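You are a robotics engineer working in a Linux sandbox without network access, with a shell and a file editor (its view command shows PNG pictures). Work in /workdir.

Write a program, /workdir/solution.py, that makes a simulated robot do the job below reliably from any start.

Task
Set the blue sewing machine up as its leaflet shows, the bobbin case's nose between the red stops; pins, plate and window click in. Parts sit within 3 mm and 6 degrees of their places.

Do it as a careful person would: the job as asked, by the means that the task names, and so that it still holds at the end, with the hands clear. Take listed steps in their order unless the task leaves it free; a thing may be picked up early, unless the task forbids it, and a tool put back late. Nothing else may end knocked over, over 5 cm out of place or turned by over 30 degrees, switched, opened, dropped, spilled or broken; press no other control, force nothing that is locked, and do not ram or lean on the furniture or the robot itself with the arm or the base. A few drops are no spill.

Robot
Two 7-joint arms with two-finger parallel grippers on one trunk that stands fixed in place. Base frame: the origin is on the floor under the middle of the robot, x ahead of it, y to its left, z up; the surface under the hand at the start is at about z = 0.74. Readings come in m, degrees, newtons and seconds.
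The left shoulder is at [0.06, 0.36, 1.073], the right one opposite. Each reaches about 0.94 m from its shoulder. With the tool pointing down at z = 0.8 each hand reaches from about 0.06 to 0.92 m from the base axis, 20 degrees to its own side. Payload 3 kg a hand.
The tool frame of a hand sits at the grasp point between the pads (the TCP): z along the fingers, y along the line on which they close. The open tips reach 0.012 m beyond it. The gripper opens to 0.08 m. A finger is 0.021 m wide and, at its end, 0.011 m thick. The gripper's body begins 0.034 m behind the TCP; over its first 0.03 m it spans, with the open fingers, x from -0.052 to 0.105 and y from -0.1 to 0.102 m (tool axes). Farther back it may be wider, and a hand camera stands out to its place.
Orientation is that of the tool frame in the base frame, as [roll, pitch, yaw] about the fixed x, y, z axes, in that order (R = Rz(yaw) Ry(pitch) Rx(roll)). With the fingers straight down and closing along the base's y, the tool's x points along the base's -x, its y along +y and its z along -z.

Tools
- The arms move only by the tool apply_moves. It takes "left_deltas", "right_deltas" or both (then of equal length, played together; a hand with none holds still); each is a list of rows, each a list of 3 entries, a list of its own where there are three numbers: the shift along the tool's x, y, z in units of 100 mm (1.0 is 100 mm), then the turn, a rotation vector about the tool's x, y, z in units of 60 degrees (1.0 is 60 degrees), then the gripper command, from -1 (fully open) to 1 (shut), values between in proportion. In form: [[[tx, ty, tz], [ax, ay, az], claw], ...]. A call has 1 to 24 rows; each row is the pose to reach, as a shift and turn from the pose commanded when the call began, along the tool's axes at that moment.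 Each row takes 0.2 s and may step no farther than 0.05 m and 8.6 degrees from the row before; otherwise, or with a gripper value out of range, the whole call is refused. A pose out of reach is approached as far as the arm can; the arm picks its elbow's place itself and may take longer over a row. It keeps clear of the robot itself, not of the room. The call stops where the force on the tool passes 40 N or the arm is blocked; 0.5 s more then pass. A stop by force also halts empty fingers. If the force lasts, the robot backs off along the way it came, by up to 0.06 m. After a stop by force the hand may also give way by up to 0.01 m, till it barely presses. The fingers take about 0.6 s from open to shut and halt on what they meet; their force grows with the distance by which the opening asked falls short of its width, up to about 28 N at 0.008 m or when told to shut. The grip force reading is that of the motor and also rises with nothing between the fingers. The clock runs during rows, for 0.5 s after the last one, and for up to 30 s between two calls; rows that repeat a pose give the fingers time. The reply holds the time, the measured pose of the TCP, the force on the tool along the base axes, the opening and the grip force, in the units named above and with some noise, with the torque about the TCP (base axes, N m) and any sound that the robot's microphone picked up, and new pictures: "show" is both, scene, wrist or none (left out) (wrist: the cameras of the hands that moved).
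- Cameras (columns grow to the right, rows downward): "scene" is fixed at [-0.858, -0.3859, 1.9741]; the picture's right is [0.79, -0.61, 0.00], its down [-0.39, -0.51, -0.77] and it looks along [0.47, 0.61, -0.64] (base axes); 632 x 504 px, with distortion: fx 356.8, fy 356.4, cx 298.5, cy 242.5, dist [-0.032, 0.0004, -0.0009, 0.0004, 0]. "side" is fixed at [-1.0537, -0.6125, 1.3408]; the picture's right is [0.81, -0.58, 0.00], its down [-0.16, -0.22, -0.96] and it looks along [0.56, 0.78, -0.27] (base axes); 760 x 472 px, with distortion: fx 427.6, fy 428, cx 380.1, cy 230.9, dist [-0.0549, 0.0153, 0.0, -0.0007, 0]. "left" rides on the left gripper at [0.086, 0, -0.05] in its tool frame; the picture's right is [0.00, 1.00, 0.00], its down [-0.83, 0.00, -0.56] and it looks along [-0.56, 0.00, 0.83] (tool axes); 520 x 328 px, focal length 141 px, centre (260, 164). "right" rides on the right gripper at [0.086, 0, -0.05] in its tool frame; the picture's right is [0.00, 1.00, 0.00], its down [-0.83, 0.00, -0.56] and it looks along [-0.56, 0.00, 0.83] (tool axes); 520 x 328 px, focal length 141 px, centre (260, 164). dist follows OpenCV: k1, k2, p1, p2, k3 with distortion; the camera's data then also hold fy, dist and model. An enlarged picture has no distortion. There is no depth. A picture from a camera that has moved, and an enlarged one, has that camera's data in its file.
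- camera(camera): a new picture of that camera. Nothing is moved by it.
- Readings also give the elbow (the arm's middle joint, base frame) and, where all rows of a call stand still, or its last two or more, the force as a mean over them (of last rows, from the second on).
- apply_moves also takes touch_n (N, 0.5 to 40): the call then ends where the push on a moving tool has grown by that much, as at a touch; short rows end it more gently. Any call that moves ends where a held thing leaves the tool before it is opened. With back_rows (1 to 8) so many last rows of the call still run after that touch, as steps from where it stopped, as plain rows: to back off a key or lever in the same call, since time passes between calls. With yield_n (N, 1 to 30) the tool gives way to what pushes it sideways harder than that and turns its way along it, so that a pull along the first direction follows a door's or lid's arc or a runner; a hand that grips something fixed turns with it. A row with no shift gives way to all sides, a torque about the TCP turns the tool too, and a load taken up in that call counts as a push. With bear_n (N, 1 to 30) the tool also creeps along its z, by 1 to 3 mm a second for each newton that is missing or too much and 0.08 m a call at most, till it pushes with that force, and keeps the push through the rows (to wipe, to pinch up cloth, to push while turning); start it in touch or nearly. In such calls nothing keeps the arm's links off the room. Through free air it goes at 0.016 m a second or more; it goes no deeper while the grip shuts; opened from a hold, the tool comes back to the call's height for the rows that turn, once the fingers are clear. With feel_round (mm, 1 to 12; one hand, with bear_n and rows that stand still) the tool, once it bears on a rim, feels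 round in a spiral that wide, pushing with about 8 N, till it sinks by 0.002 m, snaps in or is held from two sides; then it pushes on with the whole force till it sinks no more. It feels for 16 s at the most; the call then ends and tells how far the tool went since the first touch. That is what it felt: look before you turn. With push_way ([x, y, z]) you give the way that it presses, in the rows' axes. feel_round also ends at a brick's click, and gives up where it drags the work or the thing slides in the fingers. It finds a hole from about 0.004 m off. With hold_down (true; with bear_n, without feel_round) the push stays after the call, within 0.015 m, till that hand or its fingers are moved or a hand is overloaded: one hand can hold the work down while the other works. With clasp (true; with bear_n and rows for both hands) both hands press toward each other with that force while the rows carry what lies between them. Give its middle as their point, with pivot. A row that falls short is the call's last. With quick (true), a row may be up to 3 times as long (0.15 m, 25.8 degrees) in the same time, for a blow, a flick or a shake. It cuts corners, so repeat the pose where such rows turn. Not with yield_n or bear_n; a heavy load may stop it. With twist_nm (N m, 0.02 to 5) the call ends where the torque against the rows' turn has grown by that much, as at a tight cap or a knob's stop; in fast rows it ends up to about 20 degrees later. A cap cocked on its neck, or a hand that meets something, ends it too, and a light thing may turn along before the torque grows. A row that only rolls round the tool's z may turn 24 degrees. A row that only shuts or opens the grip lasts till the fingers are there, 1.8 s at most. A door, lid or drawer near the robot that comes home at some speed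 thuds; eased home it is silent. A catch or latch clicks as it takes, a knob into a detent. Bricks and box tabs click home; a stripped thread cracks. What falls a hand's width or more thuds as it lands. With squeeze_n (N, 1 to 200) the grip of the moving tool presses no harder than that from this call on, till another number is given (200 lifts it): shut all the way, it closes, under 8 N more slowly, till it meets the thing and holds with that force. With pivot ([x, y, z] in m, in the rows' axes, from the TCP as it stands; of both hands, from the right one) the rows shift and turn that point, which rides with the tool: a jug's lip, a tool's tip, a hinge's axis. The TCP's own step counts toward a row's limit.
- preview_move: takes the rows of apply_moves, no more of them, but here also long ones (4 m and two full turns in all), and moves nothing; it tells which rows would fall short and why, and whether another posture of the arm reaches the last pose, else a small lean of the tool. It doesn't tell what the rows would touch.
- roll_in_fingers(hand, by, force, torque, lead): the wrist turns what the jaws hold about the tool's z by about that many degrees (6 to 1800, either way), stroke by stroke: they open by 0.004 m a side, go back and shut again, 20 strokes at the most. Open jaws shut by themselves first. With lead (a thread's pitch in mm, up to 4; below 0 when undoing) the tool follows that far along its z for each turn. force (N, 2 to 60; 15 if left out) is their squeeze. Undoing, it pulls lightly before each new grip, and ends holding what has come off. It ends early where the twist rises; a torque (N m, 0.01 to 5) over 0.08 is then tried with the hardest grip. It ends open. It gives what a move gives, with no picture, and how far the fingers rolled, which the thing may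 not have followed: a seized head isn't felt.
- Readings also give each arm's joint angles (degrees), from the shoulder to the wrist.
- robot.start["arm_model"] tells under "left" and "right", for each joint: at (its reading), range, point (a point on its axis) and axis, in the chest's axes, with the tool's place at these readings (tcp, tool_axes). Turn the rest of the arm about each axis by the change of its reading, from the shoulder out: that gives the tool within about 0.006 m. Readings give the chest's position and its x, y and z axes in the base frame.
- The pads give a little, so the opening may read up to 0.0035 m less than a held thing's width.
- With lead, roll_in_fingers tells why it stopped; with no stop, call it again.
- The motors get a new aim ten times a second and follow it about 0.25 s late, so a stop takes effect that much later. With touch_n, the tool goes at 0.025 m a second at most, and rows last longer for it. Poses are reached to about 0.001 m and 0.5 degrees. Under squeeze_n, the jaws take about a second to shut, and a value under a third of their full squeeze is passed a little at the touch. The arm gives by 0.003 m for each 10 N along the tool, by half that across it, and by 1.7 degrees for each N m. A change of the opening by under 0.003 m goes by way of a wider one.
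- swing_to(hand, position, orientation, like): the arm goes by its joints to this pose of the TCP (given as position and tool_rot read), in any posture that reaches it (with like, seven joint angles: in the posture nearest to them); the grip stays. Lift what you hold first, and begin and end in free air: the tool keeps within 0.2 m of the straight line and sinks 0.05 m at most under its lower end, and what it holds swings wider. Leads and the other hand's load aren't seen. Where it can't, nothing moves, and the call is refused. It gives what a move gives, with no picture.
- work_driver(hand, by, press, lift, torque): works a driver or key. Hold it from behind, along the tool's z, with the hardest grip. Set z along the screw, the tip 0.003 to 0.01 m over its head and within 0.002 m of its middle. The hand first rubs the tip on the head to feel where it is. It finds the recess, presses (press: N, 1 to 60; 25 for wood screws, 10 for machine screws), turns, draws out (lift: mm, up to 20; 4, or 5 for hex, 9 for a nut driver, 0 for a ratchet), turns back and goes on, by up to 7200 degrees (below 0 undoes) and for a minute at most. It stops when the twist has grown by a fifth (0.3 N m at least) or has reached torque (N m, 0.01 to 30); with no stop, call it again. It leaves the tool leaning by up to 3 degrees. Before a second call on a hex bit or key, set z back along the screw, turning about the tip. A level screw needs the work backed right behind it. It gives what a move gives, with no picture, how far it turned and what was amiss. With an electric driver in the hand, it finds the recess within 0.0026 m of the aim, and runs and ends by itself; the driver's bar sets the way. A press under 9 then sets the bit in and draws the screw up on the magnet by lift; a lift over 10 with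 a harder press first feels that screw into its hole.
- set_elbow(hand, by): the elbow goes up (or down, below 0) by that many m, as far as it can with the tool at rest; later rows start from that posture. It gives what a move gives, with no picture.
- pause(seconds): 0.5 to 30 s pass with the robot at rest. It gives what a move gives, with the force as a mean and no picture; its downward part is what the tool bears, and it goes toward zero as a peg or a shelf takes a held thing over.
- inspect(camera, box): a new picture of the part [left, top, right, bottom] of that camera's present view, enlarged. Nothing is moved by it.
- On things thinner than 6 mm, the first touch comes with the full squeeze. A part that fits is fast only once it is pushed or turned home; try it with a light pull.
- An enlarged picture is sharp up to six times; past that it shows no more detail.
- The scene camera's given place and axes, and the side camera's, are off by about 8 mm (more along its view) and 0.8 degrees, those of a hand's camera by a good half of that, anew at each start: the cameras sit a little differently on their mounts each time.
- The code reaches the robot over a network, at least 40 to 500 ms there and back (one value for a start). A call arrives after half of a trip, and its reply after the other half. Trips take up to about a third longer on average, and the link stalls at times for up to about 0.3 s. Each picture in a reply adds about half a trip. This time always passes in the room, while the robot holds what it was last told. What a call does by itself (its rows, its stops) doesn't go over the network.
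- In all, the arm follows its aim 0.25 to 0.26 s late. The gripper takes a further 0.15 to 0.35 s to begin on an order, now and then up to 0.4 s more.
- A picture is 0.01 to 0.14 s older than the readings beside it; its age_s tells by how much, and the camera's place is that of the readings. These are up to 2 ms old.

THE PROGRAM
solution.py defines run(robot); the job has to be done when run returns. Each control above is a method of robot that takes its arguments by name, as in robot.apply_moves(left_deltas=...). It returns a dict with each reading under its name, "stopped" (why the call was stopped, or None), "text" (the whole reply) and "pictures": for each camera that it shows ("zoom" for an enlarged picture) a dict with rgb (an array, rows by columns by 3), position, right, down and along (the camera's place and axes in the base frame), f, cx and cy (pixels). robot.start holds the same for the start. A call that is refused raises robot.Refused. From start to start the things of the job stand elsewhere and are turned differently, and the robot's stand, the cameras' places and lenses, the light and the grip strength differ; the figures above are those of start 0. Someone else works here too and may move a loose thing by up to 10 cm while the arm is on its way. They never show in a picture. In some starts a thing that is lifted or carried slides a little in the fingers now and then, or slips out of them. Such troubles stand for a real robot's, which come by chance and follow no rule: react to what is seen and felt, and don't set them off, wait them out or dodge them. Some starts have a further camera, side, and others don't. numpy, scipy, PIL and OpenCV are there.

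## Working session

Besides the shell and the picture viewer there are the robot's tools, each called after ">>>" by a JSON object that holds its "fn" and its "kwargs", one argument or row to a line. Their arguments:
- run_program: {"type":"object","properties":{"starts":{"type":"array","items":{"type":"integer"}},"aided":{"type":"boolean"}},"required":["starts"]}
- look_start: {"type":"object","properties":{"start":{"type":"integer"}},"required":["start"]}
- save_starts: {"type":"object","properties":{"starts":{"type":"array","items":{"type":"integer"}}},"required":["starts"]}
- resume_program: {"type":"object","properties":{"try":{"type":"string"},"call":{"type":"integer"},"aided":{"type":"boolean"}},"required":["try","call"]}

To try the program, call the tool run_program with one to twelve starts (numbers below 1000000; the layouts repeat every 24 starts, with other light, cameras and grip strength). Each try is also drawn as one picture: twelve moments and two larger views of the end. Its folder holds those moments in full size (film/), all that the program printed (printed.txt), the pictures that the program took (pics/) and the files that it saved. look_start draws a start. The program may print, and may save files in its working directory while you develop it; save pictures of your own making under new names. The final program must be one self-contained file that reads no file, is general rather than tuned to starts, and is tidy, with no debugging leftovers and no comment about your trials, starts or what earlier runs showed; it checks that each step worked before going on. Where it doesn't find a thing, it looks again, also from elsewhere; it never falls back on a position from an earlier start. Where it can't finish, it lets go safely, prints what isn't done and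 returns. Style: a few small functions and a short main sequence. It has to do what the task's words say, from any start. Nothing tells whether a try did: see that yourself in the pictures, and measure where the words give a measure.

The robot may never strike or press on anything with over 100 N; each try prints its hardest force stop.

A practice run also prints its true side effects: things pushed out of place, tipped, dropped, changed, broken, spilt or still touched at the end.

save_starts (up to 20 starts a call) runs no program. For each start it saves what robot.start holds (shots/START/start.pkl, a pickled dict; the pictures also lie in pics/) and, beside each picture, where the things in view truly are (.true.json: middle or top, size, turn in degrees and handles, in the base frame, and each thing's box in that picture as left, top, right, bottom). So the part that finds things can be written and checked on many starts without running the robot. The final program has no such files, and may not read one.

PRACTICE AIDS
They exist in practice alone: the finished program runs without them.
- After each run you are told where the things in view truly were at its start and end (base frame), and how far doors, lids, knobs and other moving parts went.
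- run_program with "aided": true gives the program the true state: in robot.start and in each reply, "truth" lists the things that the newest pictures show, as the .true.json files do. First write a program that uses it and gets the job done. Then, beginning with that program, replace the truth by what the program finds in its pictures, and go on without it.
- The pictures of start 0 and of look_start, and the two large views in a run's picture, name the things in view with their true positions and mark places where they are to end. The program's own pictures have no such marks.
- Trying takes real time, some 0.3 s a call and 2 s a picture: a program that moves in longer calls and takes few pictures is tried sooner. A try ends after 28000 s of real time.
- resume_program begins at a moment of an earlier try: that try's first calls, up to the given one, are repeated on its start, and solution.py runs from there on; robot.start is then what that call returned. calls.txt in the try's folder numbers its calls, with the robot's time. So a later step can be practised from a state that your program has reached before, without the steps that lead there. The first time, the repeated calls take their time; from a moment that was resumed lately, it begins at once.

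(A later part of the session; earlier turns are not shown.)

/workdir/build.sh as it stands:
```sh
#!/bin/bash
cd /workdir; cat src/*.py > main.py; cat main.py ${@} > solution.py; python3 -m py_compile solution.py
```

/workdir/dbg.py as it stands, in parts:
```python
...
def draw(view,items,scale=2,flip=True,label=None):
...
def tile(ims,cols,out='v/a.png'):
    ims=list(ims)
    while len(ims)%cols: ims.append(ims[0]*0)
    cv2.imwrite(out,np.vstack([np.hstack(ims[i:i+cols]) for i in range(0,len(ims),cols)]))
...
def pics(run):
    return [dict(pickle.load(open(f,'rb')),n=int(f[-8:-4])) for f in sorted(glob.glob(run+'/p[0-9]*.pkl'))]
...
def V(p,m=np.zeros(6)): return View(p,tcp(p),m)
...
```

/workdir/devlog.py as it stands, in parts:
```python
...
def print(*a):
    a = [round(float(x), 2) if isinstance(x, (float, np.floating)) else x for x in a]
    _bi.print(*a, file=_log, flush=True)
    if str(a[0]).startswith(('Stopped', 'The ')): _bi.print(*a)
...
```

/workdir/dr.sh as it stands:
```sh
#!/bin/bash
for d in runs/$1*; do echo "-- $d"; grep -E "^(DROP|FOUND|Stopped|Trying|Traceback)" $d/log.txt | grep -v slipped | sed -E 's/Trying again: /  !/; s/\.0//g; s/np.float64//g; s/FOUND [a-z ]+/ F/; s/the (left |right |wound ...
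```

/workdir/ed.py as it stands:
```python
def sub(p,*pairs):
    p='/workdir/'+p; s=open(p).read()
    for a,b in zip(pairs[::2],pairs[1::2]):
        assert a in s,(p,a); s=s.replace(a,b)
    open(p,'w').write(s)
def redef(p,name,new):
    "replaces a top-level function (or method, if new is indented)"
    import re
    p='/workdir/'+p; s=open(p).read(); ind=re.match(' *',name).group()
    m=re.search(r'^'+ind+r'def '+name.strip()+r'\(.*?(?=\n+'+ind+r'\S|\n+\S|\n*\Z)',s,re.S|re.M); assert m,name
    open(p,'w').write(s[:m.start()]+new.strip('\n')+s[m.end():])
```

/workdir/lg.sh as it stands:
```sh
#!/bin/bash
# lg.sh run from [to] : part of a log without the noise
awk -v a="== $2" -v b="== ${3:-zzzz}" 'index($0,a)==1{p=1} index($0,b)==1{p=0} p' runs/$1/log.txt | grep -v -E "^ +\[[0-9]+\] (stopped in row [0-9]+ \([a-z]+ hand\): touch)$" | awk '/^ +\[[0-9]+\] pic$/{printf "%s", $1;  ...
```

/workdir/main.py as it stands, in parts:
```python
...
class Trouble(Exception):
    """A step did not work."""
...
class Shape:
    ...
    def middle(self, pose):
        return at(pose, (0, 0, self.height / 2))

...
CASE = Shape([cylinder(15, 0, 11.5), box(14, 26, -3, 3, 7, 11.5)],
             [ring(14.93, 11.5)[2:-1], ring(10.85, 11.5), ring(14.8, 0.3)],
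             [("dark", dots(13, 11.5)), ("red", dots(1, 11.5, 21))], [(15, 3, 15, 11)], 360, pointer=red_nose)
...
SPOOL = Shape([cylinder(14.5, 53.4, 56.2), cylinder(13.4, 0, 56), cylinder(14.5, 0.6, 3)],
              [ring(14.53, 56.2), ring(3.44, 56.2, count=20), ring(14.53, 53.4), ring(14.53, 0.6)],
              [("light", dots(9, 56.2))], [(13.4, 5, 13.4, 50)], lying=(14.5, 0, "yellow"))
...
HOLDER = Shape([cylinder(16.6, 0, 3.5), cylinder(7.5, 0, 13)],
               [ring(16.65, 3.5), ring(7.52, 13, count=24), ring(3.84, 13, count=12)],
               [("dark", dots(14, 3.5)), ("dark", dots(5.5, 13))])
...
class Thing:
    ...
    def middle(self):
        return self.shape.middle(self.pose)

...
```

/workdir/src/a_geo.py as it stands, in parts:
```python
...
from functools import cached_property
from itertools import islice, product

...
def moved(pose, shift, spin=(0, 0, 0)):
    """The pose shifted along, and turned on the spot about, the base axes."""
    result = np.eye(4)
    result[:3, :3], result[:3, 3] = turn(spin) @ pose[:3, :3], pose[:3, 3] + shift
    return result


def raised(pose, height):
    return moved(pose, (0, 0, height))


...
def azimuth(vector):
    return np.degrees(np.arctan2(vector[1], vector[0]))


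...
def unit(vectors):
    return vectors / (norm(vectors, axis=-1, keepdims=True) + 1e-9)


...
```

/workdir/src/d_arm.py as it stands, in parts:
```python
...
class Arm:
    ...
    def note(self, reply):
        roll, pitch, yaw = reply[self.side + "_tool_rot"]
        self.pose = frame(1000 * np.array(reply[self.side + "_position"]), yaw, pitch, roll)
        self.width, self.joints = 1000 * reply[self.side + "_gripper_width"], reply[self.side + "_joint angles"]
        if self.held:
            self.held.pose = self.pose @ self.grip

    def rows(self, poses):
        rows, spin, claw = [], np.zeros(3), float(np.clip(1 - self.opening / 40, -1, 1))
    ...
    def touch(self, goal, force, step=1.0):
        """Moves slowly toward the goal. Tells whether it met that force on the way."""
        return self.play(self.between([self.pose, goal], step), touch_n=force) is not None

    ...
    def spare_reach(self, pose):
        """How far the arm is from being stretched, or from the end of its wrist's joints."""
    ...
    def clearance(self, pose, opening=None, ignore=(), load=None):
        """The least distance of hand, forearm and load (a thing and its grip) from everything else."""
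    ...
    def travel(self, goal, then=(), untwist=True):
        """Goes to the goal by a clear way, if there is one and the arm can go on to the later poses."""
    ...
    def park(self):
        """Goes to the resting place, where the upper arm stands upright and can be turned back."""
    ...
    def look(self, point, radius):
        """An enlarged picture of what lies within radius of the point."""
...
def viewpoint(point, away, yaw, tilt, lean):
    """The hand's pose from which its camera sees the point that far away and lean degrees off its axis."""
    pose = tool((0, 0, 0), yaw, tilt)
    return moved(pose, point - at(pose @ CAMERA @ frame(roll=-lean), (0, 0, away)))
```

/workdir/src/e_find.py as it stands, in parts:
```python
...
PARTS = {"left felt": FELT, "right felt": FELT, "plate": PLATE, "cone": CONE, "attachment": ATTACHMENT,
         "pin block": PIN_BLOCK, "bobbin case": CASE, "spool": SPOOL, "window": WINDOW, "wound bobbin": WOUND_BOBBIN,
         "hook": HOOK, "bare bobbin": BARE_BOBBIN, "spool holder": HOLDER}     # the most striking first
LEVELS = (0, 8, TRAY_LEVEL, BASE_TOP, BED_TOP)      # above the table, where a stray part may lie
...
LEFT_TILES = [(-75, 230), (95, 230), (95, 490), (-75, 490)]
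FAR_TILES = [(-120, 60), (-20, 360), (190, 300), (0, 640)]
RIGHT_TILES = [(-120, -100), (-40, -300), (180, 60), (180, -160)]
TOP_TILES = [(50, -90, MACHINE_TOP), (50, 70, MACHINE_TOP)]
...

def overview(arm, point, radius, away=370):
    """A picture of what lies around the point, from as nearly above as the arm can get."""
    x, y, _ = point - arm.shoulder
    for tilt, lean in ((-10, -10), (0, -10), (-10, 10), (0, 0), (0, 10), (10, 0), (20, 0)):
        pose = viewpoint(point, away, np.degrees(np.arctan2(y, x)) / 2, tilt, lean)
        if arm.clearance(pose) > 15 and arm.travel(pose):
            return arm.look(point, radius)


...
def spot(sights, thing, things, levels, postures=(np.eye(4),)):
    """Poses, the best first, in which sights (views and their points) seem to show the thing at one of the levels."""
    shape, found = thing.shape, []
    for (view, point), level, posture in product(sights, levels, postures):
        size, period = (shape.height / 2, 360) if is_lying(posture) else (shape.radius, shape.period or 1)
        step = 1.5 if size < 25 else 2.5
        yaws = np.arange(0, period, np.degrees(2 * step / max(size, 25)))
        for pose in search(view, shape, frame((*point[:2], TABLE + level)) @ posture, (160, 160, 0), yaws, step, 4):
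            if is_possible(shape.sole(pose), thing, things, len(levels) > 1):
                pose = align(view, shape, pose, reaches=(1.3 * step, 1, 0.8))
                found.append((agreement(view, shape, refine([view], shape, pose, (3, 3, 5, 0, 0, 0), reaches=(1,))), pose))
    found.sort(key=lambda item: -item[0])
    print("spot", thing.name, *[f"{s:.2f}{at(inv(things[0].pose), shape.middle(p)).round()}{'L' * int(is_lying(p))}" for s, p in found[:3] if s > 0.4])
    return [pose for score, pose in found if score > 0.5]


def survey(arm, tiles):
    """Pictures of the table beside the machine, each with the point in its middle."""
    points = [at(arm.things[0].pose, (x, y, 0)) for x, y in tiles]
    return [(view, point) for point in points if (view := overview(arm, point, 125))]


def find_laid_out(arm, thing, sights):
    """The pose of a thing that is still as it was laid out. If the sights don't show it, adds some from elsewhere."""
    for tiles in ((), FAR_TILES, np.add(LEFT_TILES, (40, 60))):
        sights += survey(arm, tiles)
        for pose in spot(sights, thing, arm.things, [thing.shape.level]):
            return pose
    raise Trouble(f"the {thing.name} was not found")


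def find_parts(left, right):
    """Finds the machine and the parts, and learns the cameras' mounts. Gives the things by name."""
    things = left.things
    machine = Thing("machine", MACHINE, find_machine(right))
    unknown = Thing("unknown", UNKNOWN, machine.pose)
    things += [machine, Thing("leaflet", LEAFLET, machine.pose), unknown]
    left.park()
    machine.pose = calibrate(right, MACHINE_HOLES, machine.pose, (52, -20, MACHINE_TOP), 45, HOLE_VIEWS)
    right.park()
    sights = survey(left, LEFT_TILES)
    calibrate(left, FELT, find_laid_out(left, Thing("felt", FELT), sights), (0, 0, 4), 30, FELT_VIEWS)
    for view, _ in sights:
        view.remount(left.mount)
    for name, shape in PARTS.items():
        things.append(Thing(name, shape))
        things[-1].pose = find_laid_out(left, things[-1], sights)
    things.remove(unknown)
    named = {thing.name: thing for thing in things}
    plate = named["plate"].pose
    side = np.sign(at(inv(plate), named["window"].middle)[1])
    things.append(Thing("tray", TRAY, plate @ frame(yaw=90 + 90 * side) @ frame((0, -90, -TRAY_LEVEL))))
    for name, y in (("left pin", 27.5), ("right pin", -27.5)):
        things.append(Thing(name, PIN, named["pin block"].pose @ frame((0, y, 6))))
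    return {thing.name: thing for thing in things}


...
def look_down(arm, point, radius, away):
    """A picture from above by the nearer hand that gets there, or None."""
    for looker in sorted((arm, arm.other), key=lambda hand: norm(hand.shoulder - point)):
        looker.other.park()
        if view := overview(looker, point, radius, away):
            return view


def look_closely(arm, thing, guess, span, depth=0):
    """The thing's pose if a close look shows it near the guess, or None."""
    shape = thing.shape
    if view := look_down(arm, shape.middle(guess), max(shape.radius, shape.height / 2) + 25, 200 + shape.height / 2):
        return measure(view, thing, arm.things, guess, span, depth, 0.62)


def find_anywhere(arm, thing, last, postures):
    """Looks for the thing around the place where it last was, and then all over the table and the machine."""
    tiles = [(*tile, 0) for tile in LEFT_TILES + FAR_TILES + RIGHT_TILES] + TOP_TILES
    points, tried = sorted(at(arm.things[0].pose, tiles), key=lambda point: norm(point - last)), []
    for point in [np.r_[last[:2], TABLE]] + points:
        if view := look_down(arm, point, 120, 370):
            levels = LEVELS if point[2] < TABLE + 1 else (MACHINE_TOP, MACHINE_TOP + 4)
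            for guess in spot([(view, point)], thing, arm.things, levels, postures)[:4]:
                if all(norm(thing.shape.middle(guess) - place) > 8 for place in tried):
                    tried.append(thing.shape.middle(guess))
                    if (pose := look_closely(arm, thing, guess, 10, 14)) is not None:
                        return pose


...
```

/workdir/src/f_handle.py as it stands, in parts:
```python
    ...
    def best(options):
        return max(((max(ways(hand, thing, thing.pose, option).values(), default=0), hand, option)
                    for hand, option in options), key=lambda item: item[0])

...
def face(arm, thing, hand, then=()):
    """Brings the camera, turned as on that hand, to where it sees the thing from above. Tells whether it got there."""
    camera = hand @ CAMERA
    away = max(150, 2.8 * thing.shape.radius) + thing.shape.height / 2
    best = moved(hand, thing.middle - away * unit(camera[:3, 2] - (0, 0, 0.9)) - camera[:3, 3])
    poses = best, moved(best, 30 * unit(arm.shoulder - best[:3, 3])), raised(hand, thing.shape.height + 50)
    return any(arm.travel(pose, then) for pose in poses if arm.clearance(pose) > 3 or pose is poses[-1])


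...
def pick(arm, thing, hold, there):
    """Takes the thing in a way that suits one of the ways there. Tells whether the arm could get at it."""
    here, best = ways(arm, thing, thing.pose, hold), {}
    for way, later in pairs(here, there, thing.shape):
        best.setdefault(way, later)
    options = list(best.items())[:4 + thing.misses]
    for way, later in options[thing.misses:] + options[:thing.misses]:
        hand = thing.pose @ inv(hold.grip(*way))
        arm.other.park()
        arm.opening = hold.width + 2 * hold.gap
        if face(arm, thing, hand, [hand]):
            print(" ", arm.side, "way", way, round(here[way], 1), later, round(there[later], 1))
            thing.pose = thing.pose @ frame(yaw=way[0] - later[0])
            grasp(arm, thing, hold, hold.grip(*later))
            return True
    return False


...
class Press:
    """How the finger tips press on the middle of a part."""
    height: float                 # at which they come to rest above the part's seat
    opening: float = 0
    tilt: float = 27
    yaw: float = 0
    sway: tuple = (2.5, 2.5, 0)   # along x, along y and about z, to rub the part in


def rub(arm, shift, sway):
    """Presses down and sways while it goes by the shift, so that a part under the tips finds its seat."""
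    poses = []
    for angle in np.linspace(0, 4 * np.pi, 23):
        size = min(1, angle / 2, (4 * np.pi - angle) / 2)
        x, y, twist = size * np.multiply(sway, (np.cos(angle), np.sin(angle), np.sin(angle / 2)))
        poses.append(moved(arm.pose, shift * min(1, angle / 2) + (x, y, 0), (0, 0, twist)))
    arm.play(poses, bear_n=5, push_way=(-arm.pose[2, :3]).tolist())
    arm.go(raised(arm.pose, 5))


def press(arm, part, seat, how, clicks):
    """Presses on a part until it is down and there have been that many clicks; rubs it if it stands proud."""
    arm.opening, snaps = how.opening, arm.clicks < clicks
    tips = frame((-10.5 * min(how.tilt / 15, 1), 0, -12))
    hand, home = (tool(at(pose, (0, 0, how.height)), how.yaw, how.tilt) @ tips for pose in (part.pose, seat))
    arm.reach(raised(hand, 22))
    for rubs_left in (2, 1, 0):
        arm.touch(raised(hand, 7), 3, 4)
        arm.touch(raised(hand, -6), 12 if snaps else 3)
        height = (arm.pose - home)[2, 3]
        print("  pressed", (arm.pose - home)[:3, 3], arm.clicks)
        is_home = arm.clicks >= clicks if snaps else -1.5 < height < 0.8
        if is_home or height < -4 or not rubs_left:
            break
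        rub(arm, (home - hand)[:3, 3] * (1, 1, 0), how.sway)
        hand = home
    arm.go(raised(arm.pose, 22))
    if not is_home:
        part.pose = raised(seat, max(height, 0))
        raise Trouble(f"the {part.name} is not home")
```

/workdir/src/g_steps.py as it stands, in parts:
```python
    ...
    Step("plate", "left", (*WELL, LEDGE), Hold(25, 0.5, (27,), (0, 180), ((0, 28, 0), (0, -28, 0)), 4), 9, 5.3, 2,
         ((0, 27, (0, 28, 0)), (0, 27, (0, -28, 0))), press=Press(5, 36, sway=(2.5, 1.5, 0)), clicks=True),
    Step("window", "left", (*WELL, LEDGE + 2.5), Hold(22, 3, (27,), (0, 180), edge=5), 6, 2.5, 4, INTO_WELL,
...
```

```bash
cd /workdir && python3 - <<'P'
from ed import *
sub('src/d_arm.py','''        if self.held:
            self.held.pose = self.pose @ self.grip

    def rows''','''        self.torque = np.array(reply[self.side + "_wrist_torque"])
        if self.held:
            self.held.pose = self.pose @ self.grip

    def rows''')
sub('src/f_handle.py','''    sway: tuple = (2.5, 2.5, 0)   # along x, along y and about z, to rub the part in
''','''    sway: tuple = (2.5, 2.5, 0)   # along x, along y and about z, to rub the part in
    drag: float = 0               # how far it is rubbed along y, away from the finger that meets it first
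''','''        arm.touch(raised(hand, -6), 12 if snaps else 3)
        height = (arm.pose - home)[2, 3]
        print("  pressed", (arm.pose - home)[:3, 3], arm.clicks)
''','''        torque = arm.torque
        arm.touch(raised(hand, -6), 12 if snaps else 3)
        height, downhill = (arm.pose - home)[2, 3], np.sign(torque - arm.torque)[0]
        print("  pressed", (arm.pose - home)[:3, 3], arm.clicks, arm.torque - torque)
''','''rub(arm, (home - hand)[:3, 3] * (1, 1, 0), how.sway)''','''rub(arm, (0, how.drag * downhill, 0) if how.drag else (home - hand)[:3, 3] * (1, 1, 0), how.sway)''',
'''moved(arm.pose, shift * min(1, angle / 2) + (x, y, 0)''','''moved(arm.pose, np.multiply(shift, min(1, angle / 4)) + (x, y, 0)''',
'''    arm.opening, snaps = how.opening, arm.clicks < clicks
''','''    arm.other.park()
    arm.opening, snaps = how.opening, arm.clicks < clicks
''')
sub('src/g_steps.py','Press(5, 36, sway=(2.5, 1.5, 0))','Press(5, 36, sway=(2.5, 0, 0), drag=3.5)')
redef('src/e_find.py','overview','''
def viewpoints(arm, point, away):
    """Poses with room from which the camera sees the point, the ones nearly above it first."""
    slants = (-10, -10), (0, -10), (-10, 10), (0, 0), (0, 10), (10, 0), (20, 0), (35, -10)
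    for farther, yaw, (tilt, lean) in product((1, 1.3), (0, -30, 30), slants):
        pose = viewpoint(point, farther * away, azimuth(point - arm.shoulder) / 2 + yaw, tilt, lean)
        if arm.spare_reach(pose) > 0 and arm.clearance(pose) > 15:
            yield pose


def overview(arm, point, radius, away=370):
    """A picture of what lies around the point, or None."""
    if any(map(arm.travel, islice(viewpoints(arm, point, away), 6))):
        return arm.look(point, radius)
''')
sub('src/f_handle.py','''    poses = best, moved(best, 30 * unit(arm.shoulder - best[:3, 3])), raised(hand, thing.shape.height + 50)
    return any(arm.travel(pose, then) for pose in poses if arm.clearance(pose) > 3 or pose is poses[-1])
''','''    poses = chain((best, moved(best, 30 * unit(arm.shoulder - best[:3, 3]))), viewpoints(arm, thing.middle, away + 30))
    return any(arm.travel(pose, then) for pose in islice(poses, 5) if arm.clearance(pose) > 3)
''')
sub('src/a_geo.py','import islice, product','import chain, islice, product')
P
cat t7.py | head -40; python3 - <<'P'
from ov import *
ps=[p for p in pics('runs/045_start66') if p['cam']=='left'][:4]+[p for p in pics('runs/045_start60') if p['cam']=='left'][:4]
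tile([cv2.resize(draw(V(p),[],1),(390,246)) for p in ps],4)
P
```

```text
from dbg import *
import sys,time,main
from multiprocessing import Pool
TR={'left felt':'spool felt','right felt':'spool felt','plate':'hook plate','cone':'sewing cone','attachment':'flat-bed attachment','pin block':'block','spool':'thread spool','window':'bobbin window','hook':'rotary hook'}
MO=pickle.load(open('mounts010.pkl','rb'))
def one(s):
    sc=[]; main.print=lambda *a: sc.append(a[2])
    M=frame((*LAY[s][0]*1000,740)); things=[Thing('',MACHINE,M),Thing('',LEAFLET,M)]
    vs=[V(p,MO[s]) for p in pics(f'runs/010_start{s}') if p['cam']=='left'][:4]
    sights=[(v,at(M,(x,y,0))) for v,(x,y) in zip(vs,((-75, 230), (95, 230), (95, 490), (-75, 490)))]
    truth=list(LAY[s][1])
    truth.append(dict(name='block',centre=np.mean([t['centre'] for t in truth if t['name']=='spool pin'],0)))
    out=[]; t0=time.time()
    for name,shape in PARTS.items():
        t=Thing(name,shape); things.append(t); t.pose=spot(sights,t,things,[shape.level])
        tr=np.array([t_['centre'][:2] for t_ in truth if t_['name']==TR.get(name,name)])*1000
        out.append(f"{sc[-1]:.2f}@{norm(tr-t.pose[:2,3],axis=1).min():<4.1f}"+(f"{(heading(t.pose)-[t_['yaw'] for t_ in truth if t_['name']==TR.get(name,name)][0]-90+90)%180-90:4.0f}" if shape.pointer else '    ') if t.pose is not None else '    --       ')
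    return out+[f'{time.time()-t0:.0f}s']
with Pool(2) as P: R=P.map(one,(1,3,4,5,6,7,8,9))
for i,n in enumerate(list(PARTS)+['t']): print(n[-8:].ljust(9),' '.join(r[i] for r in R))
```

View /workdir/v/a.png

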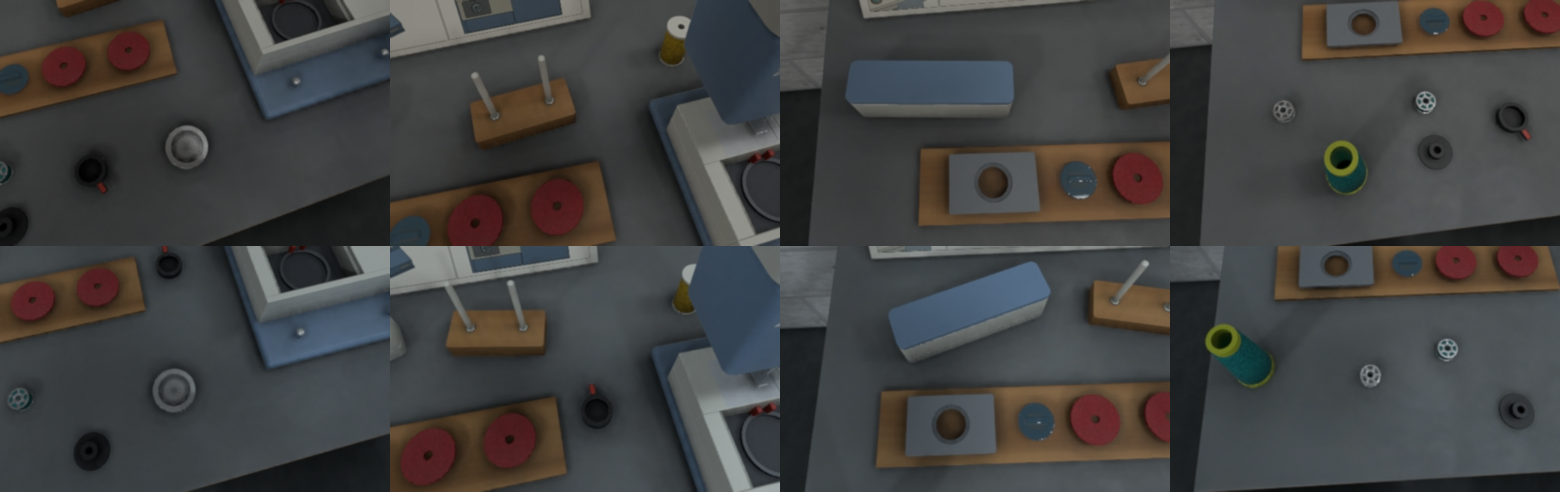

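```bash
cd /workdir && for f in runs/03[79]*/log.txt runs/04[05]*/log.txt; do awk '/^== /{exit} /^spot/{for(i=2;i<=NF;i++) if($i ~ /^0\./){printf "%s:%s ", substr($(i-1),1,4), substr($i,1,4); break}}' $f; echo; done; python3 - <<'P'
from ed import *
sub('src/e_find.py','''    return [pose for score, pose in found if score > 0.5]
''','''    return [(score, pose) for score, pose in found if score > 0.5]
''','''"""Poses, the best first, in which sights (views and their points) seem to show the thing at one of the levels."""''',
'''"""Scores and poses, the best first, for the thing at one of the levels in the sights (views and their points)."""''',
'''"bobbin case": CASE, "spool": SPOOL, "window"''','''"bobbin case": CASE, "window"''',
'''"spool holder": HOLDER}     # the most striking first''','''"spool holder": HOLDER, "spool": SPOOL}     # the most striking first''',
'''            for guess in spot([(view, point)], thing, arm.things, levels, postures)[:4]:
                if all(norm(thing.shape.middle(guess) - place) > 8 for place in tried):
                    tried.append(thing.shape.middle(guess))
                    if (pose := look_closely(arm, thing, guess, 10, 14)) is not None:
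                        return pose
''','''            if (pose := confirm(arm, thing, spot([(view, point)], thing, arm.things, levels, postures), tried)) is not None:
                return pose
''','''def find_anywhere(''','''def confirm(arm, thing, guesses, tried):
    """The first of the best few guesses that is beyond doubt or stands a close look. Skips the places tried before."""
    for score, pose in guesses[:4]:
        if score > 0.8:
            return pose
        if all(norm(thing.shape.middle(pose) - place) > 8 for place in tried):
            tried.append(thing.shape.middle(pose))
            if (pose := look_closely(arm, thing, pose, 10, 14)) is not None:
                return pose


def find_anywhere(''','''RIGHT_TILES = [(-120, -100), (-40, -300), (180, 60), (180, -160)]''','''RIGHT_TILES = [(170, 90), (-120, -100), (-40, -300), (180, -160)]''')
redef('src/e_find.py','find_laid_out','''
def find_laid_out(arm, thing, sights):
    """The pose of a thing that is still as it was laid out. If the sights don't show it, adds some from elsewhere."""
    tried = []
    for looker, tiles in ((arm, ()), (arm.other, RIGHT_TILES[:1]), (arm, FAR_TILES), (arm, np.add(LEFT_TILES, (40, 60)))):
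        sights += survey(looker, tiles)
        if (pose := confirm(arm, thing, spot(sights, thing, arm.things, [thing.shape.level]), tried)) is not None:
            return pose
    raise Trouble(f"the {thing.name} was not found")
''')
sub('src/e_find.py','''    """A picture of what lies around the point, or None."""
''','''    """A picture of what lies around the point, or None."""
    arm.other.park()
''','''        looker.other.park()
        if view := overview''','''        if view := overview''','''    left.park()
    machine.pose''','''    left.park()
    machine.pose''','''    right.park()
    sights =''','''    sights =''')
P
```

```text
felt:0.94 felt:0.94 felt:0.92 plat:0.96 cone:0.94 atta:0.91 bloc:0.77 case:0.78 spoo:0.93 wind:0.87 bobb:0.7 hook:0.88 bobb:0.7 hold:0.95 
felt:0.92 felt:0.92 felt:0.91 plat:0.95 cone:0.92 atta:0.73 bloc:0.8 case:0.77 spoo:0.87 wind:0.97 bobb:0.74 hook:0.9 bobb:0.68 hold:0.91 
felt:0.92 felt:0.93 felt:0.9 plat:0.93 cone:0.95 atta:0.76 bloc:0.76 case:0.8 spoo:0.95 wind:0.97 bobb:0.78 hook:0.93 bobb:0.74 hold:0.87 
felt:0.91 felt:0.91 felt:0.9 plat:0.93 cone:0.96 atta:0.81 bloc:0.76 case:0.87 spoo:0.9 wind:0.82 bobb:0.75 hook:0.86 bobb:0.71 hold:0.91 
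felt:0.92 felt:0.92 felt:0.9 plat:0.95 cone:0.97 atta:0.82 bloc:0.74 case:0.88 spoo:0.94 wind:0.93 bobb:0.79 hook:0.92 bobb:0.7 hold:0.91 
felt:0.93 felt:0.93 felt:0.86 plat:0.96 cone:0.9 atta:0.78 bloc:0.76 case:0.91 spoo:0.93 wind:0.91 bobb:0.72 hook:0.97 bobb:0.61 hold:0.91 
felt:0.92 felt:0.92 felt:0.89 plat:0.95 cone:0.92 atta:0.81 bloc:0.79 case:0.85 spoo:0.95 wind:0.95 bobb:0.73 hook:0.85 bobb:0.67 hold:0.86 
felt:0.92 felt:0.92 felt:0.91 plat:0.94 cone:0.95 atta:0.88 bloc:0.72 case:0.9 spoo:0.88 wind:0.89 bobb:0.74 hook:0.9 bobb:0.74 hold:0.85 
felt:0.94 felt:0.94 felt:0.92 plat:0.96 cone:0.94 atta:0.86 bloc:0.76 case:0.84 spoo:0.96 wind:0.9 bobb:0.74 hook:0.9 bobb:0.7 hold:0.93 
felt:0.93 felt:0.93 felt:0.90 plat:0.95 cone:0.92 atta:0.89 bloc:0.76 case:0.85 spoo:0.93 wind:0.97 bobb:0.77 hook:0.90 bobb:0.78 hold:0.90 
felt:0.92 felt:0.92 felt:0.92 plat:0.94 cone:0.95 atta:0.89 bloc:0.73 case:0.92 spoo:0.55 wind:0.91 bobb:0.73 hook:0.49 hook:0.49 hook:0.49 
felt:0.92 felt:0.92 felt:0.91 plat:0.95 cone:0.96 atta:0.93 bloc:0.75 case:0.89 spoo:0.86 wind:0.84 bobb:0.72 hook:0.87 bobb:0.69 hold:0.85 
felt:0.91 felt:0.91 felt:0.90 plat:0.97 cone:0.94 atta:0.91 bloc:0.79 case:0.87 spoo:0.68 wind:0.88 bobb:0.77 hook:0.49 hook:0.49 hook:0.49 
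```

```bash
cd /workdir && python3 - <<'P'
from ed import *
sub('src/e_find.py','''def confirm(arm, thing, guesses, tried):
    """The first of the best few guesses that is beyond doubt or stands a close look. Skips the places tried before."""''','''def confirm(arm, thing, guesses, tried, sure=1):
    """The first of the best few guesses that scores above sure or stands a close look. Skips places tried before."""''','score > 0.8:','score > sure:','[thing.shape.level]), tried))','[thing.shape.level]), tried, 0.7))')
P
./lg.sh 045_start54 "wound" plate | head -12; sed -n '108,122p' runs/045_start54/calls.txt | tr '\n' ';'; python3 ov.py 045_54:110:wound 045_54:$(ls runs/045_start54/p01[12]*.pkl | sed -n 3p | sed -E 's/.*p0([0-9]+).pkl/\1/'):wound
```

```text
== wound bobbin: call 107, clock 166, cpu 20
  left way (0, 27, (0, 0, 0)) 12.0 (0, 27, (0, 0, 0)) 12
[110]  measure wound bobbin [1.53 0.05 0.  ] 0.0 0.86
  width 0.0
Trying again: the fingers missed the wound bobbin.
[122]spot wound bobbin 0.77[-117.  359.    6.] 0.46[-119.  362.   10.]L
[125]  measure wound bobbin [1.36 0.14 0.  ] 0.0 0.9
  left way (15, 27, (0, 0, 0)) 12.0 (0, 27, (0, 0, 0)) 12
[128]  measure wound bobbin [-0.06  0.4   0.  ] 0.0 0.86
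  width 18.1
[137]  held 17.4 agree -0.06 -0.06 shift 0 [0. 0. 0.] [ 0. -0. -0.]
  lowered [0.49 0.74 5.2 ]
108 167.0 s preview_move;109 169.4 s apply_moves;110 169.7 s inspect;111 170.3 s preview_move;112 171.8 s apply_moves;113 174.6 s apply_moves;114 177.1 s apply_moves;115 178.7 s apply_moves;116 180.2 s apply_moves;117 182.2 s apply_moves;118 182.6 s preview_move;119 186.7 s apply_moves;120 187.0 s preview_move;121 189.7 s apply_moves;122 189.9 s inspect;
```

```bash
cd /workdir && ./build.sh && OMP_NUM_THREADS=1 ONLY="hook,right pin,left pin,cone" python3 fake.py 14 21 && ./build.sh devlog.py d1.py
```

```text
-- 14 cpu 39
hook      len  363 high    0 zmax  83 xmin -104 l330/27:8
right pin len  847 high  663 zmax 264 xmin  -50 l325/75:5
left pin  len  874 high  553 zmax 263 xmin -104 l345/40:5
cone      len 1132 high  559 zmax 349 xmin  -70 l90/0:12 r90/-35:12
-- 21 cpu 38
hook      len  616 high  104 zmax 150 xmin  -69 l60/27:12
right pin len  553 high  434 zmax 287 xmin   52 r173/-3:6
left pin  len  877 high  559 zmax 265 xmin  -50 l270/40:8
cone      len  731 high  626 zmax 337 xmin -145 r90/-35:12
```

>>> {"fn": "run_program", "kwargs": {
  "starts": [66,60,54,62]
}}

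```text
start 66: the program ran to its end; ended at 110 s after 96 calls; force stops 0; side effects: none; picture: runs/046_start66/film.png
truly, at the start (base frame, m): rotary hook middle [0.562, -0.002, 0.746], turned -48.0 degrees; bobbin case middle [0.565, 0.091, 0.746], turned 111.0 degrees; wound bobbin middle [0.596, 0.178, 0.746], turned 0.0 degrees; bare bobbin middle [0.604, 0.324, 0.746], turned 42.0 degrees; flat-bed attachment middle [0.784, 0.282, 0.766], turned -96.0 degrees; spool felt middle [0.683, 0.097, 0.755], turned -94.0 degrees; spool felt middle [0.679, 0.027, 0.755], turned -94.0 degrees; sewing cone middle [0.536, 0.266, 0.788], turned -58.0 degrees; thread spool middle [0.809, -0.136, 0.768], turned 70.0 degrees; spool holder middle [0.546, 0.176, 0.746], turned 124.0 degrees; hook plate middle [0.692, 0.231, 0.755], turned -94.0 degrees; bobbin window middle [0.687, 0.151, 0.758], turned -94.0 degrees; spool pin middle [0.775, 0.068, 0.793], turned -87.0 degrees; spool pin middle [0.778, 0.013, 0.793], turned -87.0 degrees; blue sewing machine stitch dial middle [0.665, -0.362, 0.875], turned to 0.0 degrees (shut 0.0, open 240.0); blue sewing machine handwheel middle [0.708, -0.424, 0.925], turned to 0.0 degrees (shut 0.0, open 360.0)
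truly, at the end (base frame, m): rotary hook middle [0.562, -0.002, 0.746], turned -48.0 degrees; bobbin case middle [0.565, 0.091, 0.746], turned 111.0 degrees; wound bobbin middle [0.596, 0.178, 0.746], turned 0.0 degrees; bare bobbin middle [0.604, 0.324, 0.746], turned 42.0 degrees; flat-bed attachment middle [0.784, 0.282, 0.766], turned -96.0 degrees; spool felt middle [0.683, 0.097, 0.755], turned -94.0 degrees; spool felt middle [0.679, 0.027, 0.755], turned -94.0 degrees; sewing cone middle [0.536, 0.266, 0.788], turned -58.0 degrees; thread spool middle [0.809, -0.136, 0.768], turned 70.0 degrees; spool holder middle [0.546, 0.176, 0.746], turned 124.0 degrees; hook plate middle [0.692, 0.231, 0.755], turned -94.0 degrees; bobbin window middle [0.687, 0.151, 0.758], turned -94.0 degrees; spool pin middle [0.775, 0.068, 0.793], turned -87.0 degrees; spool pin middle [0.778, 0.013, 0.793], turned -87.0 degrees; blue sewing machine handwheel middle [0.708, -0.424, 0.925], turned to 0.0 degrees (shut 0.0, open 360.0); blue sewing machine stitch dial middle [0.665, -0.362, 0.875], turned to 0.0 degrees (shut 0.0, open 240.0)
truly, parts that move: blue sewing machine stitch dial turns from 0 (shut) to 240 (open) degrees: 0 at the start, 0 to 0 on the way, 0 at the end; blue sewing machine handwheel turns from 0 (shut) to 360 (open) degrees: 0 at the start, 0 to 0 on the way, 0 at the end
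Stopped: the spool was not found. Not fitted: hook, bobbin case, wound bobbin, plate, window, attachment, right pin, left pin, left felt, right felt, spool, cone, bare bobbin, spool holder.

start 60: the program ran to its end; ended at 120 s after 93 calls; force stops 0; side effects: none; picture: runs/046_start60/film.png
truly, at the start (base frame, m): rotary hook middle [0.615, 0.059, 0.746], turned 81.0 degrees; bobbin case middle [0.76, 0.032, 0.746], turned -90.0 degrees; wound bobbin middle [0.645, 0.207, 0.746], turned -124.0 degrees; bare bobbin middle [0.622, 0.288, 0.746], turned -91.0 degrees; flat-bed attachment middle [0.854, 0.296, 0.766], turned 108.0 degrees; spool felt middle [0.745, 0.184, 0.755], turned -91.0 degrees; spool felt middle [0.744, 0.114, 0.755], turned -91.0 degrees; sewing cone middle [0.637, 0.406, 0.788], turned 50.0 degrees; thread spool middle [0.857, -0.095, 0.768], turned 92.0 degrees; spool holder middle [0.58, 0.147, 0.746], turned 147.0 degrees; hook plate middle [0.746, 0.319, 0.755], turned -91.0 degrees; bobbin window middle [0.745, 0.239, 0.758], turned -91.0 degrees; spool pin middle [0.862, 0.144, 0.793], turned -101.0 degrees; spool pin middle [0.852, 0.09, 0.793], turned -101.0 degrees; blue sewing machine stitch dial middle [0.715, -0.312, 0.875], turned to 0.0 degrees (shut 0.0, open 240.0); blue sewing machine handwheel middle [0.758, -0.374, 0.925], turned to 0.0 degrees (shut 0.0, open 360.0)
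truly, at the end (base frame, m): rotary hook middle [0.615, 0.059, 0.746], turned 81.0 degrees; bobbin case middle [0.76, 0.032, 0.746], turned -90.0 degrees; wound bobbin middle [0.645, 0.207, 0.746], turned -124.0 degrees; bare bobbin middle [0.622, 0.288, 0.746], turned -91.0 degrees; flat-bed attachment middle [0.854, 0.296, 0.766], turned 108.0 degrees; spool felt middle [0.745, 0.184, 0.755], turned -91.0 degrees; spool felt middle [0.744, 0.114, 0.755], turned -91.0 degrees; sewing cone middle [0.637, 0.406, 0.788], turned 50.0 degrees; thread spool middle [0.857, -0.095, 0.768], turned 92.0 degrees; spool holder middle [0.58, 0.147, 0.746], turned 147.0 degrees; hook plate middle [0.746, 0.319, 0.755], turned -91.0 degrees; bobbin window middle [0.745, 0.239, 0.758], turned -91.0 degrees; spool pin middle [0.862, 0.144, 0.793], turned -101.0 degrees; spool pin middle [0.852, 0.09, 0.793], turned -101.0 degrees; blue sewing machine handwheel middle [0.758, -0.374, 0.925], turned to 0.0 degrees (shut 0.0, open 360.0); blue sewing machine stitch dial middle [0.715, -0.312, 0.875], turned to 0.0 degrees (shut 0.0, open 240.0)
truly, parts that move: blue sewing machine stitch dial turns from 0 (shut) to 240 (open) degrees: 0 at the start, 0 to 0 on the way, 0 at the end; blue sewing machine handwheel turns from 0 (shut) to 360 (open) degrees: 0 at the start, 0 to 0 on the way, 0 at the end
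Stopped: the spool was not found. Not fitted: hook, bobbin case, wound bobbin, plate, window, attachment, right pin, left pin, left felt, right felt, spool, cone, bare bobbin, spool holder.

start 54: the program ran to its end; ended at 1287 s after 598 calls; force stops 0; side effects: none; picture: runs/046_start54/film.png
truly, at the start (base frame, m): rotary hook middle [0.678, 0.138, 0.746], turned 24.0 degrees; bobbin case middle [0.648, 0.215, 0.746], turned -49.0 degrees; wound bobbin middle [0.623, 0.148, 0.746], turned -103.0 degrees; bare bobbin middle [0.605, 0.349, 0.746], turned -150.0 degrees; flat-bed attachment middle [0.905, 0.338, 0.766], turned -73.0 degrees; spool felt middle [0.778, 0.231, 0.755], turned -98.0 degrees; spool felt middle [0.768, 0.161, 0.755], turned -98.0 degrees; sewing cone middle [0.666, 0.432, 0.788], turned 137.0 degrees; thread spool middle [0.697, 0.058, 0.768], turned 110.0 degrees; spool holder middle [0.638, 0.053, 0.746], turned 178.0 degrees; hook plate middle [0.798, 0.364, 0.755], turned -98.0 degrees; bobbin window middle [0.786, 0.285, 0.758], turned -98.0 degrees; spool pin middle [0.894, 0.191, 0.793], turned -100.0 degrees; spool pin middle [0.884, 0.137, 0.793], turned -100.0 degrees; blue sewing machine stitch dial middle [0.765, -0.262, 0.875], turned to 0.0 degrees (shut 0.0, open 240.0); blue sewing machine handwheel middle [0.808, -0.324, 0.925], turned to 0.0 degrees (shut 0.0, open 360.0)
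truly, at the end (base frame, m): rotary hook middle [0.739, -0.044, 0.793], turned 87.0 degrees; bobbin case middle [0.743, -0.045, 0.797], turned -93.0 degrees; wound bobbin middle [0.738, -0.044, 0.8], turned -109.0 degrees; bare bobbin middle [0.797, -0.278, 0.989], turned 134.0 degrees; flat-bed attachment middle [0.685, -0.075, 0.786], turned -90.0 degrees; spool felt middle [0.81, -0.13, 0.982], turned 65.0 degrees; spool felt middle [0.81, -0.21, 0.982], turned 86.0 degrees; sewing cone middle [0.811, -0.131, 1.032], turned 142.0 degrees; thread spool middle [0.81, -0.21, 1.012], turned 147.0 degrees; spool holder middle [0.809, -0.209, 1.046], turned -112.0 degrees; hook plate middle [0.74, -0.045, 0.81], turned -90.0 degrees; bobbin window middle [0.74, -0.045, 0.815], turned -90.0 degrees; spool pin middle [0.81, -0.21, 1.01], turned 144.0 degrees; spool pin middle [0.81, -0.13, 1.009], turned 108.0 degrees; blue sewing machine handwheel middle [0.808, -0.324, 0.925], turned to 0.0 degrees (shut 0.0, open 360.0); blue sewing machine stitch dial middle [0.765, -0.262, 0.875], turned to 0.0 degrees (shut 0.0, open 240.0)
truly, parts that move: blue sewing machine stitch dial turns from 0 (shut) to 240 (open) degrees: 0 at the start, 0 to 0 on the way, 0 at the end; blue sewing machine handwheel turns from 0 (shut) to 360 (open) degrees: 0 at the start, 0 to 0 on the way, 0 at the end

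start 62: the program ran to its end; ended at 836 s after 432 calls; force stops 0; side effects: none; picture: runs/046_start62/film.png
truly, at the start (base frame, m): rotary hook middle [0.737, -0.026, 0.746], turned -128.0 degrees; bobbin case middle [0.635, 0.047, 0.746], turned -93.0 degrees; wound bobbin middle [0.564, 0.065, 0.746], turned -81.0 degrees; bare bobbin middle [0.68, 0.254, 0.746], turned 4.0 degrees; flat-bed attachment middle [0.857, 0.265, 0.766], turned -80.0 degrees; spool felt middle [0.751, 0.138, 0.755], turned -92.0 degrees; spool felt middle [0.748, 0.069, 0.755], turned -92.0 degrees; sewing cone middle [0.649, 0.343, 0.788], turned 11.0 degrees; thread spool middle [0.848, 0.135, 0.768], turned 87.0 degrees; spool holder middle [0.579, 0.135, 0.746], turned -27.0 degrees; hook plate middle [0.757, 0.273, 0.755], turned -92.0 degrees; bobbin window middle [0.753, 0.193, 0.758], turned -92.0 degrees; spool pin middle [0.895, 0.022, 0.793], turned -102.0 degrees; spool pin middle [0.883, -0.031, 0.793], turned -102.0 degrees; blue sewing machine stitch dial middle [0.715, -0.362, 0.875], turned to 0.0 degrees (shut 0.0, open 240.0); blue sewing machine handwheel middle [0.758, -0.424, 0.925], turned to 0.0 degrees (shut 0.0, open 360.0)
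truly, at the end (base frame, m): rotary hook middle [0.69, -0.145, 0.793], turned -15.0 degrees; bobbin case middle [0.696, -0.145, 0.797], turned -90.0 degrees; wound bobbin middle [0.69, -0.145, 0.8], turned -81.0 degrees; bare bobbin middle [0.68, 0.254, 0.746], turned 4.0 degrees; flat-bed attachment middle [0.635, -0.175, 0.786], turned 90.0 degrees; spool felt middle [0.751, 0.138, 0.755], turned -92.0 degrees; spool felt middle [0.748, 0.069, 0.755], turned -92.0 degrees; sewing cone middle [0.649, 0.343, 0.788], turned 11.0 degrees; thread spool middle [0.848, 0.135, 0.768], turned 87.0 degrees; spool holder middle [0.579, 0.135, 0.746], turned -27.0 degrees; hook plate middle [0.69, -0.145, 0.81], turned -90.0 degrees; bobbin window middle [0.69, -0.145, 0.815], turned -86.0 degrees; spool pin middle [0.76, -0.31, 1.009], turned 75.0 degrees; spool pin middle [0.883, -0.031, 0.793], turned -102.0 degrees; blue sewing machine handwheel middle [0.758, -0.424, 0.925], turned to 0.0 degrees (shut 0.0, open 360.0); blue sewing machine stitch dial middle [0.715, -0.362, 0.875], turned to 0.0 degrees (shut 0.0, open 240.0)
truly, parts that move: blue sewing machine stitch dial turns from 0 (shut) to 240 (open) degrees: 0 at the start, 0 to 0 on the way, 0 at the end; blue sewing machine handwheel turns from 0 (shut) to 360 (open) degrees: 0 at the start, 0 to 0 on the way, 0 at the end
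Stopped: the left pin could not be fitted. Not fitted: left pin, left felt, right felt, spool, cone, bare bobbin, spool holder.
```

```bash
cd /workdir && for s in 66 60; do ./lg.sh 046_start$s "" end >/dev/null; awk '/spot spool holder/{p=1} p' runs/046_start$s/log.txt | tr '\n' ' ' | tr -s ' ' | cut -c1-700; echo; done; ./sm.sh 046_start54 | cut -c1-330; ./lg.sh 046_start62 "left pin" end | sed 's/np.float64//g' | cut -c1-120 | head -24
```

```text
spot spool holder 0.88[-112. 427. 6.] spot spool 0.63[151. 114. 28.] [68] pic spot spool 0.63[151. 114. 28.] [73] pic [76] pic [79] pic [82] pic spot spool 0.63[151. 114. 28.] [85] pic [88] pic [91] pic [94] pic spot spool 0.63[151. 114. 28.] 0.46[ 11. 392. 28.] 0.45[ 10. 420. 28.] Stopped: the spool was not found. Not fitted: hook, bobbin case, wound bobbin, plate, window, attachment, right pin, left pin, left felt, right felt, spool, cone, bare bobbin, spool holder. == end: call 96, clock 110, cpu 24 

spot spool holder 0.96[-127. 348. 6.] 0.85[-128. 348. 6.] 0.66[-40. 640. 6.] spot spool [65] pic spot spool 0.65[149. 105. 28.] 0.40[155. 106. 28.] [70] pic [73] pic [76] pic [79] pic spot spool 0.65[149. 105. 28.] 0.40[155. 106. 28.] [82] pic [85] pic [88] pic [91] pic spot spool 0.65[149. 105. 28.] 0.50[ 20. 452. 28.] 0.50[ 19. 425. 28.] Stopped: the spool was not found. Not fitted: hook, bobbin case, wound bobbin, plate, window, attachment, right pin, left pin, left felt, right felt, spool, cone, bare bobbin, spool holder. == end: call 93, clock 120, cpu 24 

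-- 046_start54
hook       51 m(0.9,-0,0;-0;0.79) h(0.3>0.3;0,0,0) L(-1,0.2,8.7) P(0.2) 
bbin case  77 m(-0.1,-0.2,0;-0.5;0.91) h(0.6>0.6;0,0,0) L(-0.5,0.1,3.6) P(0) m(-1,1.1,0;-1;0.73) 
nd bobbin 105 m(0.2,0.1,0;0;0.85) h(0.3>0.3;0,0,0) L(-1,-0.2,7.9) L(3.8,1.1,3.8) L(-0.6,0.3,4.2) P(0.1) 
plate     134 m(1.5,0.1,0;-0.1;0.97) h(0>0;0,0,0) L(0.2,-0.4,6.7) P(1) SNAP P(-0.6) 
window    161 m(-0.3,-0.2,0;-0;0.94) h(0.3>0.3;0,0,0) L(0.1,-0.1,1.9) SNAP P(0.1) 
ttachment 185 m(-0.3,-1.5,0;-0.1;0.72) !!the attachment slipped out of the fingers. s26.] 0.47[143. 485. 26.] m(1.6,0.8,0;1.4;0.78) m(-0.1,-1.1,0;-0.1;0.69) h(0>0;0,0,0) PUT m(13,-0.8,0;0.7;0.73) h(0.4>0.6;0.7,-0.5,-1) L(0.6,-0.6,8.1) L(-1.4,0.7,4.5) L(0.7,0.4,4.8) P(-0.1) 
push      249 
right pin 249 m(-0.4,0.1,0;0;0.87) h(0.3>0.3;0,0,0) h(0.6>0.6;0,0,0) L(-0.1,0.2,13.8) SNAP L(-0.3,0.2,0.3) 
left pin  287 m(-1.2,1.4,0;0;0.78) h(0.1>0.7;1.4,-2.6,-0.2) h(0.6>0.7;2.4,-0.8,-0.1) L(1.2,-0.9,15.5) SNAP L(1.6,-0.6,0.4) 
left felt 328 m(-0.7,-0.9,0;-0;0.93) h(0.8>0.8;0,0,0) PUT m(0.2,0.6,0;0;0.99) h(0.5>0.7;0.1,0.4,1.2) L(-0.9,-0.9,37.2) L(0.3,0.8,34) m(0.1,-0,0;-0;0.92) 
ight felt 377 m(0.1,-0.6,0;-0;0.93) h(0.4>0.9;-1.2,-0.1,0) PUT m(1.1,0.6,0;0;0.99) h(0.7>0.8;0.2,0.3,0.8) L(-0.4,0.1,74.8) L(3.5,2.4,28.7) m(0.7,1.3,0;-0;0.92) 
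spool     423 m(9,9,9;9;0.55) !!the spool is not where it should be. s0.44[ -8. 217. 14.]L m(-0.2,0.6,0;0;0.96) m(0.2,-1,0;-0;0.96) h(0.6>0.6;0,0,0) PUT m(1.1,-0.7,0;0;0.99) h(0.9>0.9;0,0,0) L(-0.5,-0.2,72.3) L(-1.7,-1.6,0.5) m(-0.5,-0.2,0;-0;0.87) 
cone      475 m(-0,0,0;0;0.98) h(0.5>0.8;-0.3,0.3,0.7) PUT m(-1.5,0.1,0;-0;0.96) h(0.8>0.8;0,0,0) L(0.2,0.2,0.2) m(0.6,-0.3,0;-0;0.94) 
re bobbin 515 m(-0.6,0.1,0;0;0.87) h(0.6>0.8;-0.4,-0.1,-0.3) PUT m(-0.3,0.4,0;-0;0.87) h(0.4>0.6;-0.3,0.6,1.6) L(0.2,0.1,15.4) L(-0.7,0.5,1.6) P(0) 
ol holder 568 m(0.2,-0.7,0;-0;0.87) h(0.8>0.8;0,0,0) L(1.1,0.6,15.9) L(-0.9,0.6,14.8) L(-0.8,5.3,-0.4) m(-0.5,1.1,0;-0;0.85) 
end       598 
== left pin: call 313, clock 517, cpu 43
  left way (143, (69.83897775849609), ((2.4086334885687464), (0.0), (0.0))) 5.0 (143, (69.83897775849609), ((2
[319]  measure left pin 9 9 9 9 0.55
Trying again: the left pin is not where it should be.
[324]spot pin block 0.87[181. 245.  11.] 0.49[170. 248.  11.]
[327]  measure pin block [-0.49  0.13  0.  ] 0.3 0.9
[332]  measure left pin 9 9 9 9 0.62
[337]  measure left pin [-1.11  0.48  0.  ] 0.0 0.81
  left way (143, (69.77514760842529), ((2.4042327031000186), (0.0), (0.0))) 5.4 (143, (69.77514760842529), ((2
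[342]  measure left pin 9 9 9 9 0.55
Trying again: the left pin is not where it should be.
[347]spot pin block 0.86[181. 245.  11.] 0.51[170. 247.  11.]
[350]  measure pin block [0.39 0.2  0.  ] 0.1 0.89
[355]  measure left pin 9 9 9 9 0.62
[360]  measure left pin [-1.    0.43  0.  ] -0.0 0.81
  left way (143, (69.40687900252603), ((2.378920914998167), (0.0), (0.0))) 5.2 (143, (69.40687900252603), ((2.
[365]  measure left pin 9 9 9 9 0.55
Trying again: the left pin is not where it should be.
[370]spot pin block 0.87[181. 245.  11.] 0.48[170. 248.  11.]
[373]  measure pin block [ 0.28 -0.04  0.  ] 0.2 0.87
[379]  measure left pin 9 9 9 9 0.62
[384]  measure left pin [-0.87  0.3   0.  ] 0.0 0.82
  left way (143, (69.94851830191715), ((2.4161951667326607), (0.0), (0.0))) 5.2 (143, (69.94851830191715), ((2
[389]  measure left pin 9 9 9 9 0.55
```

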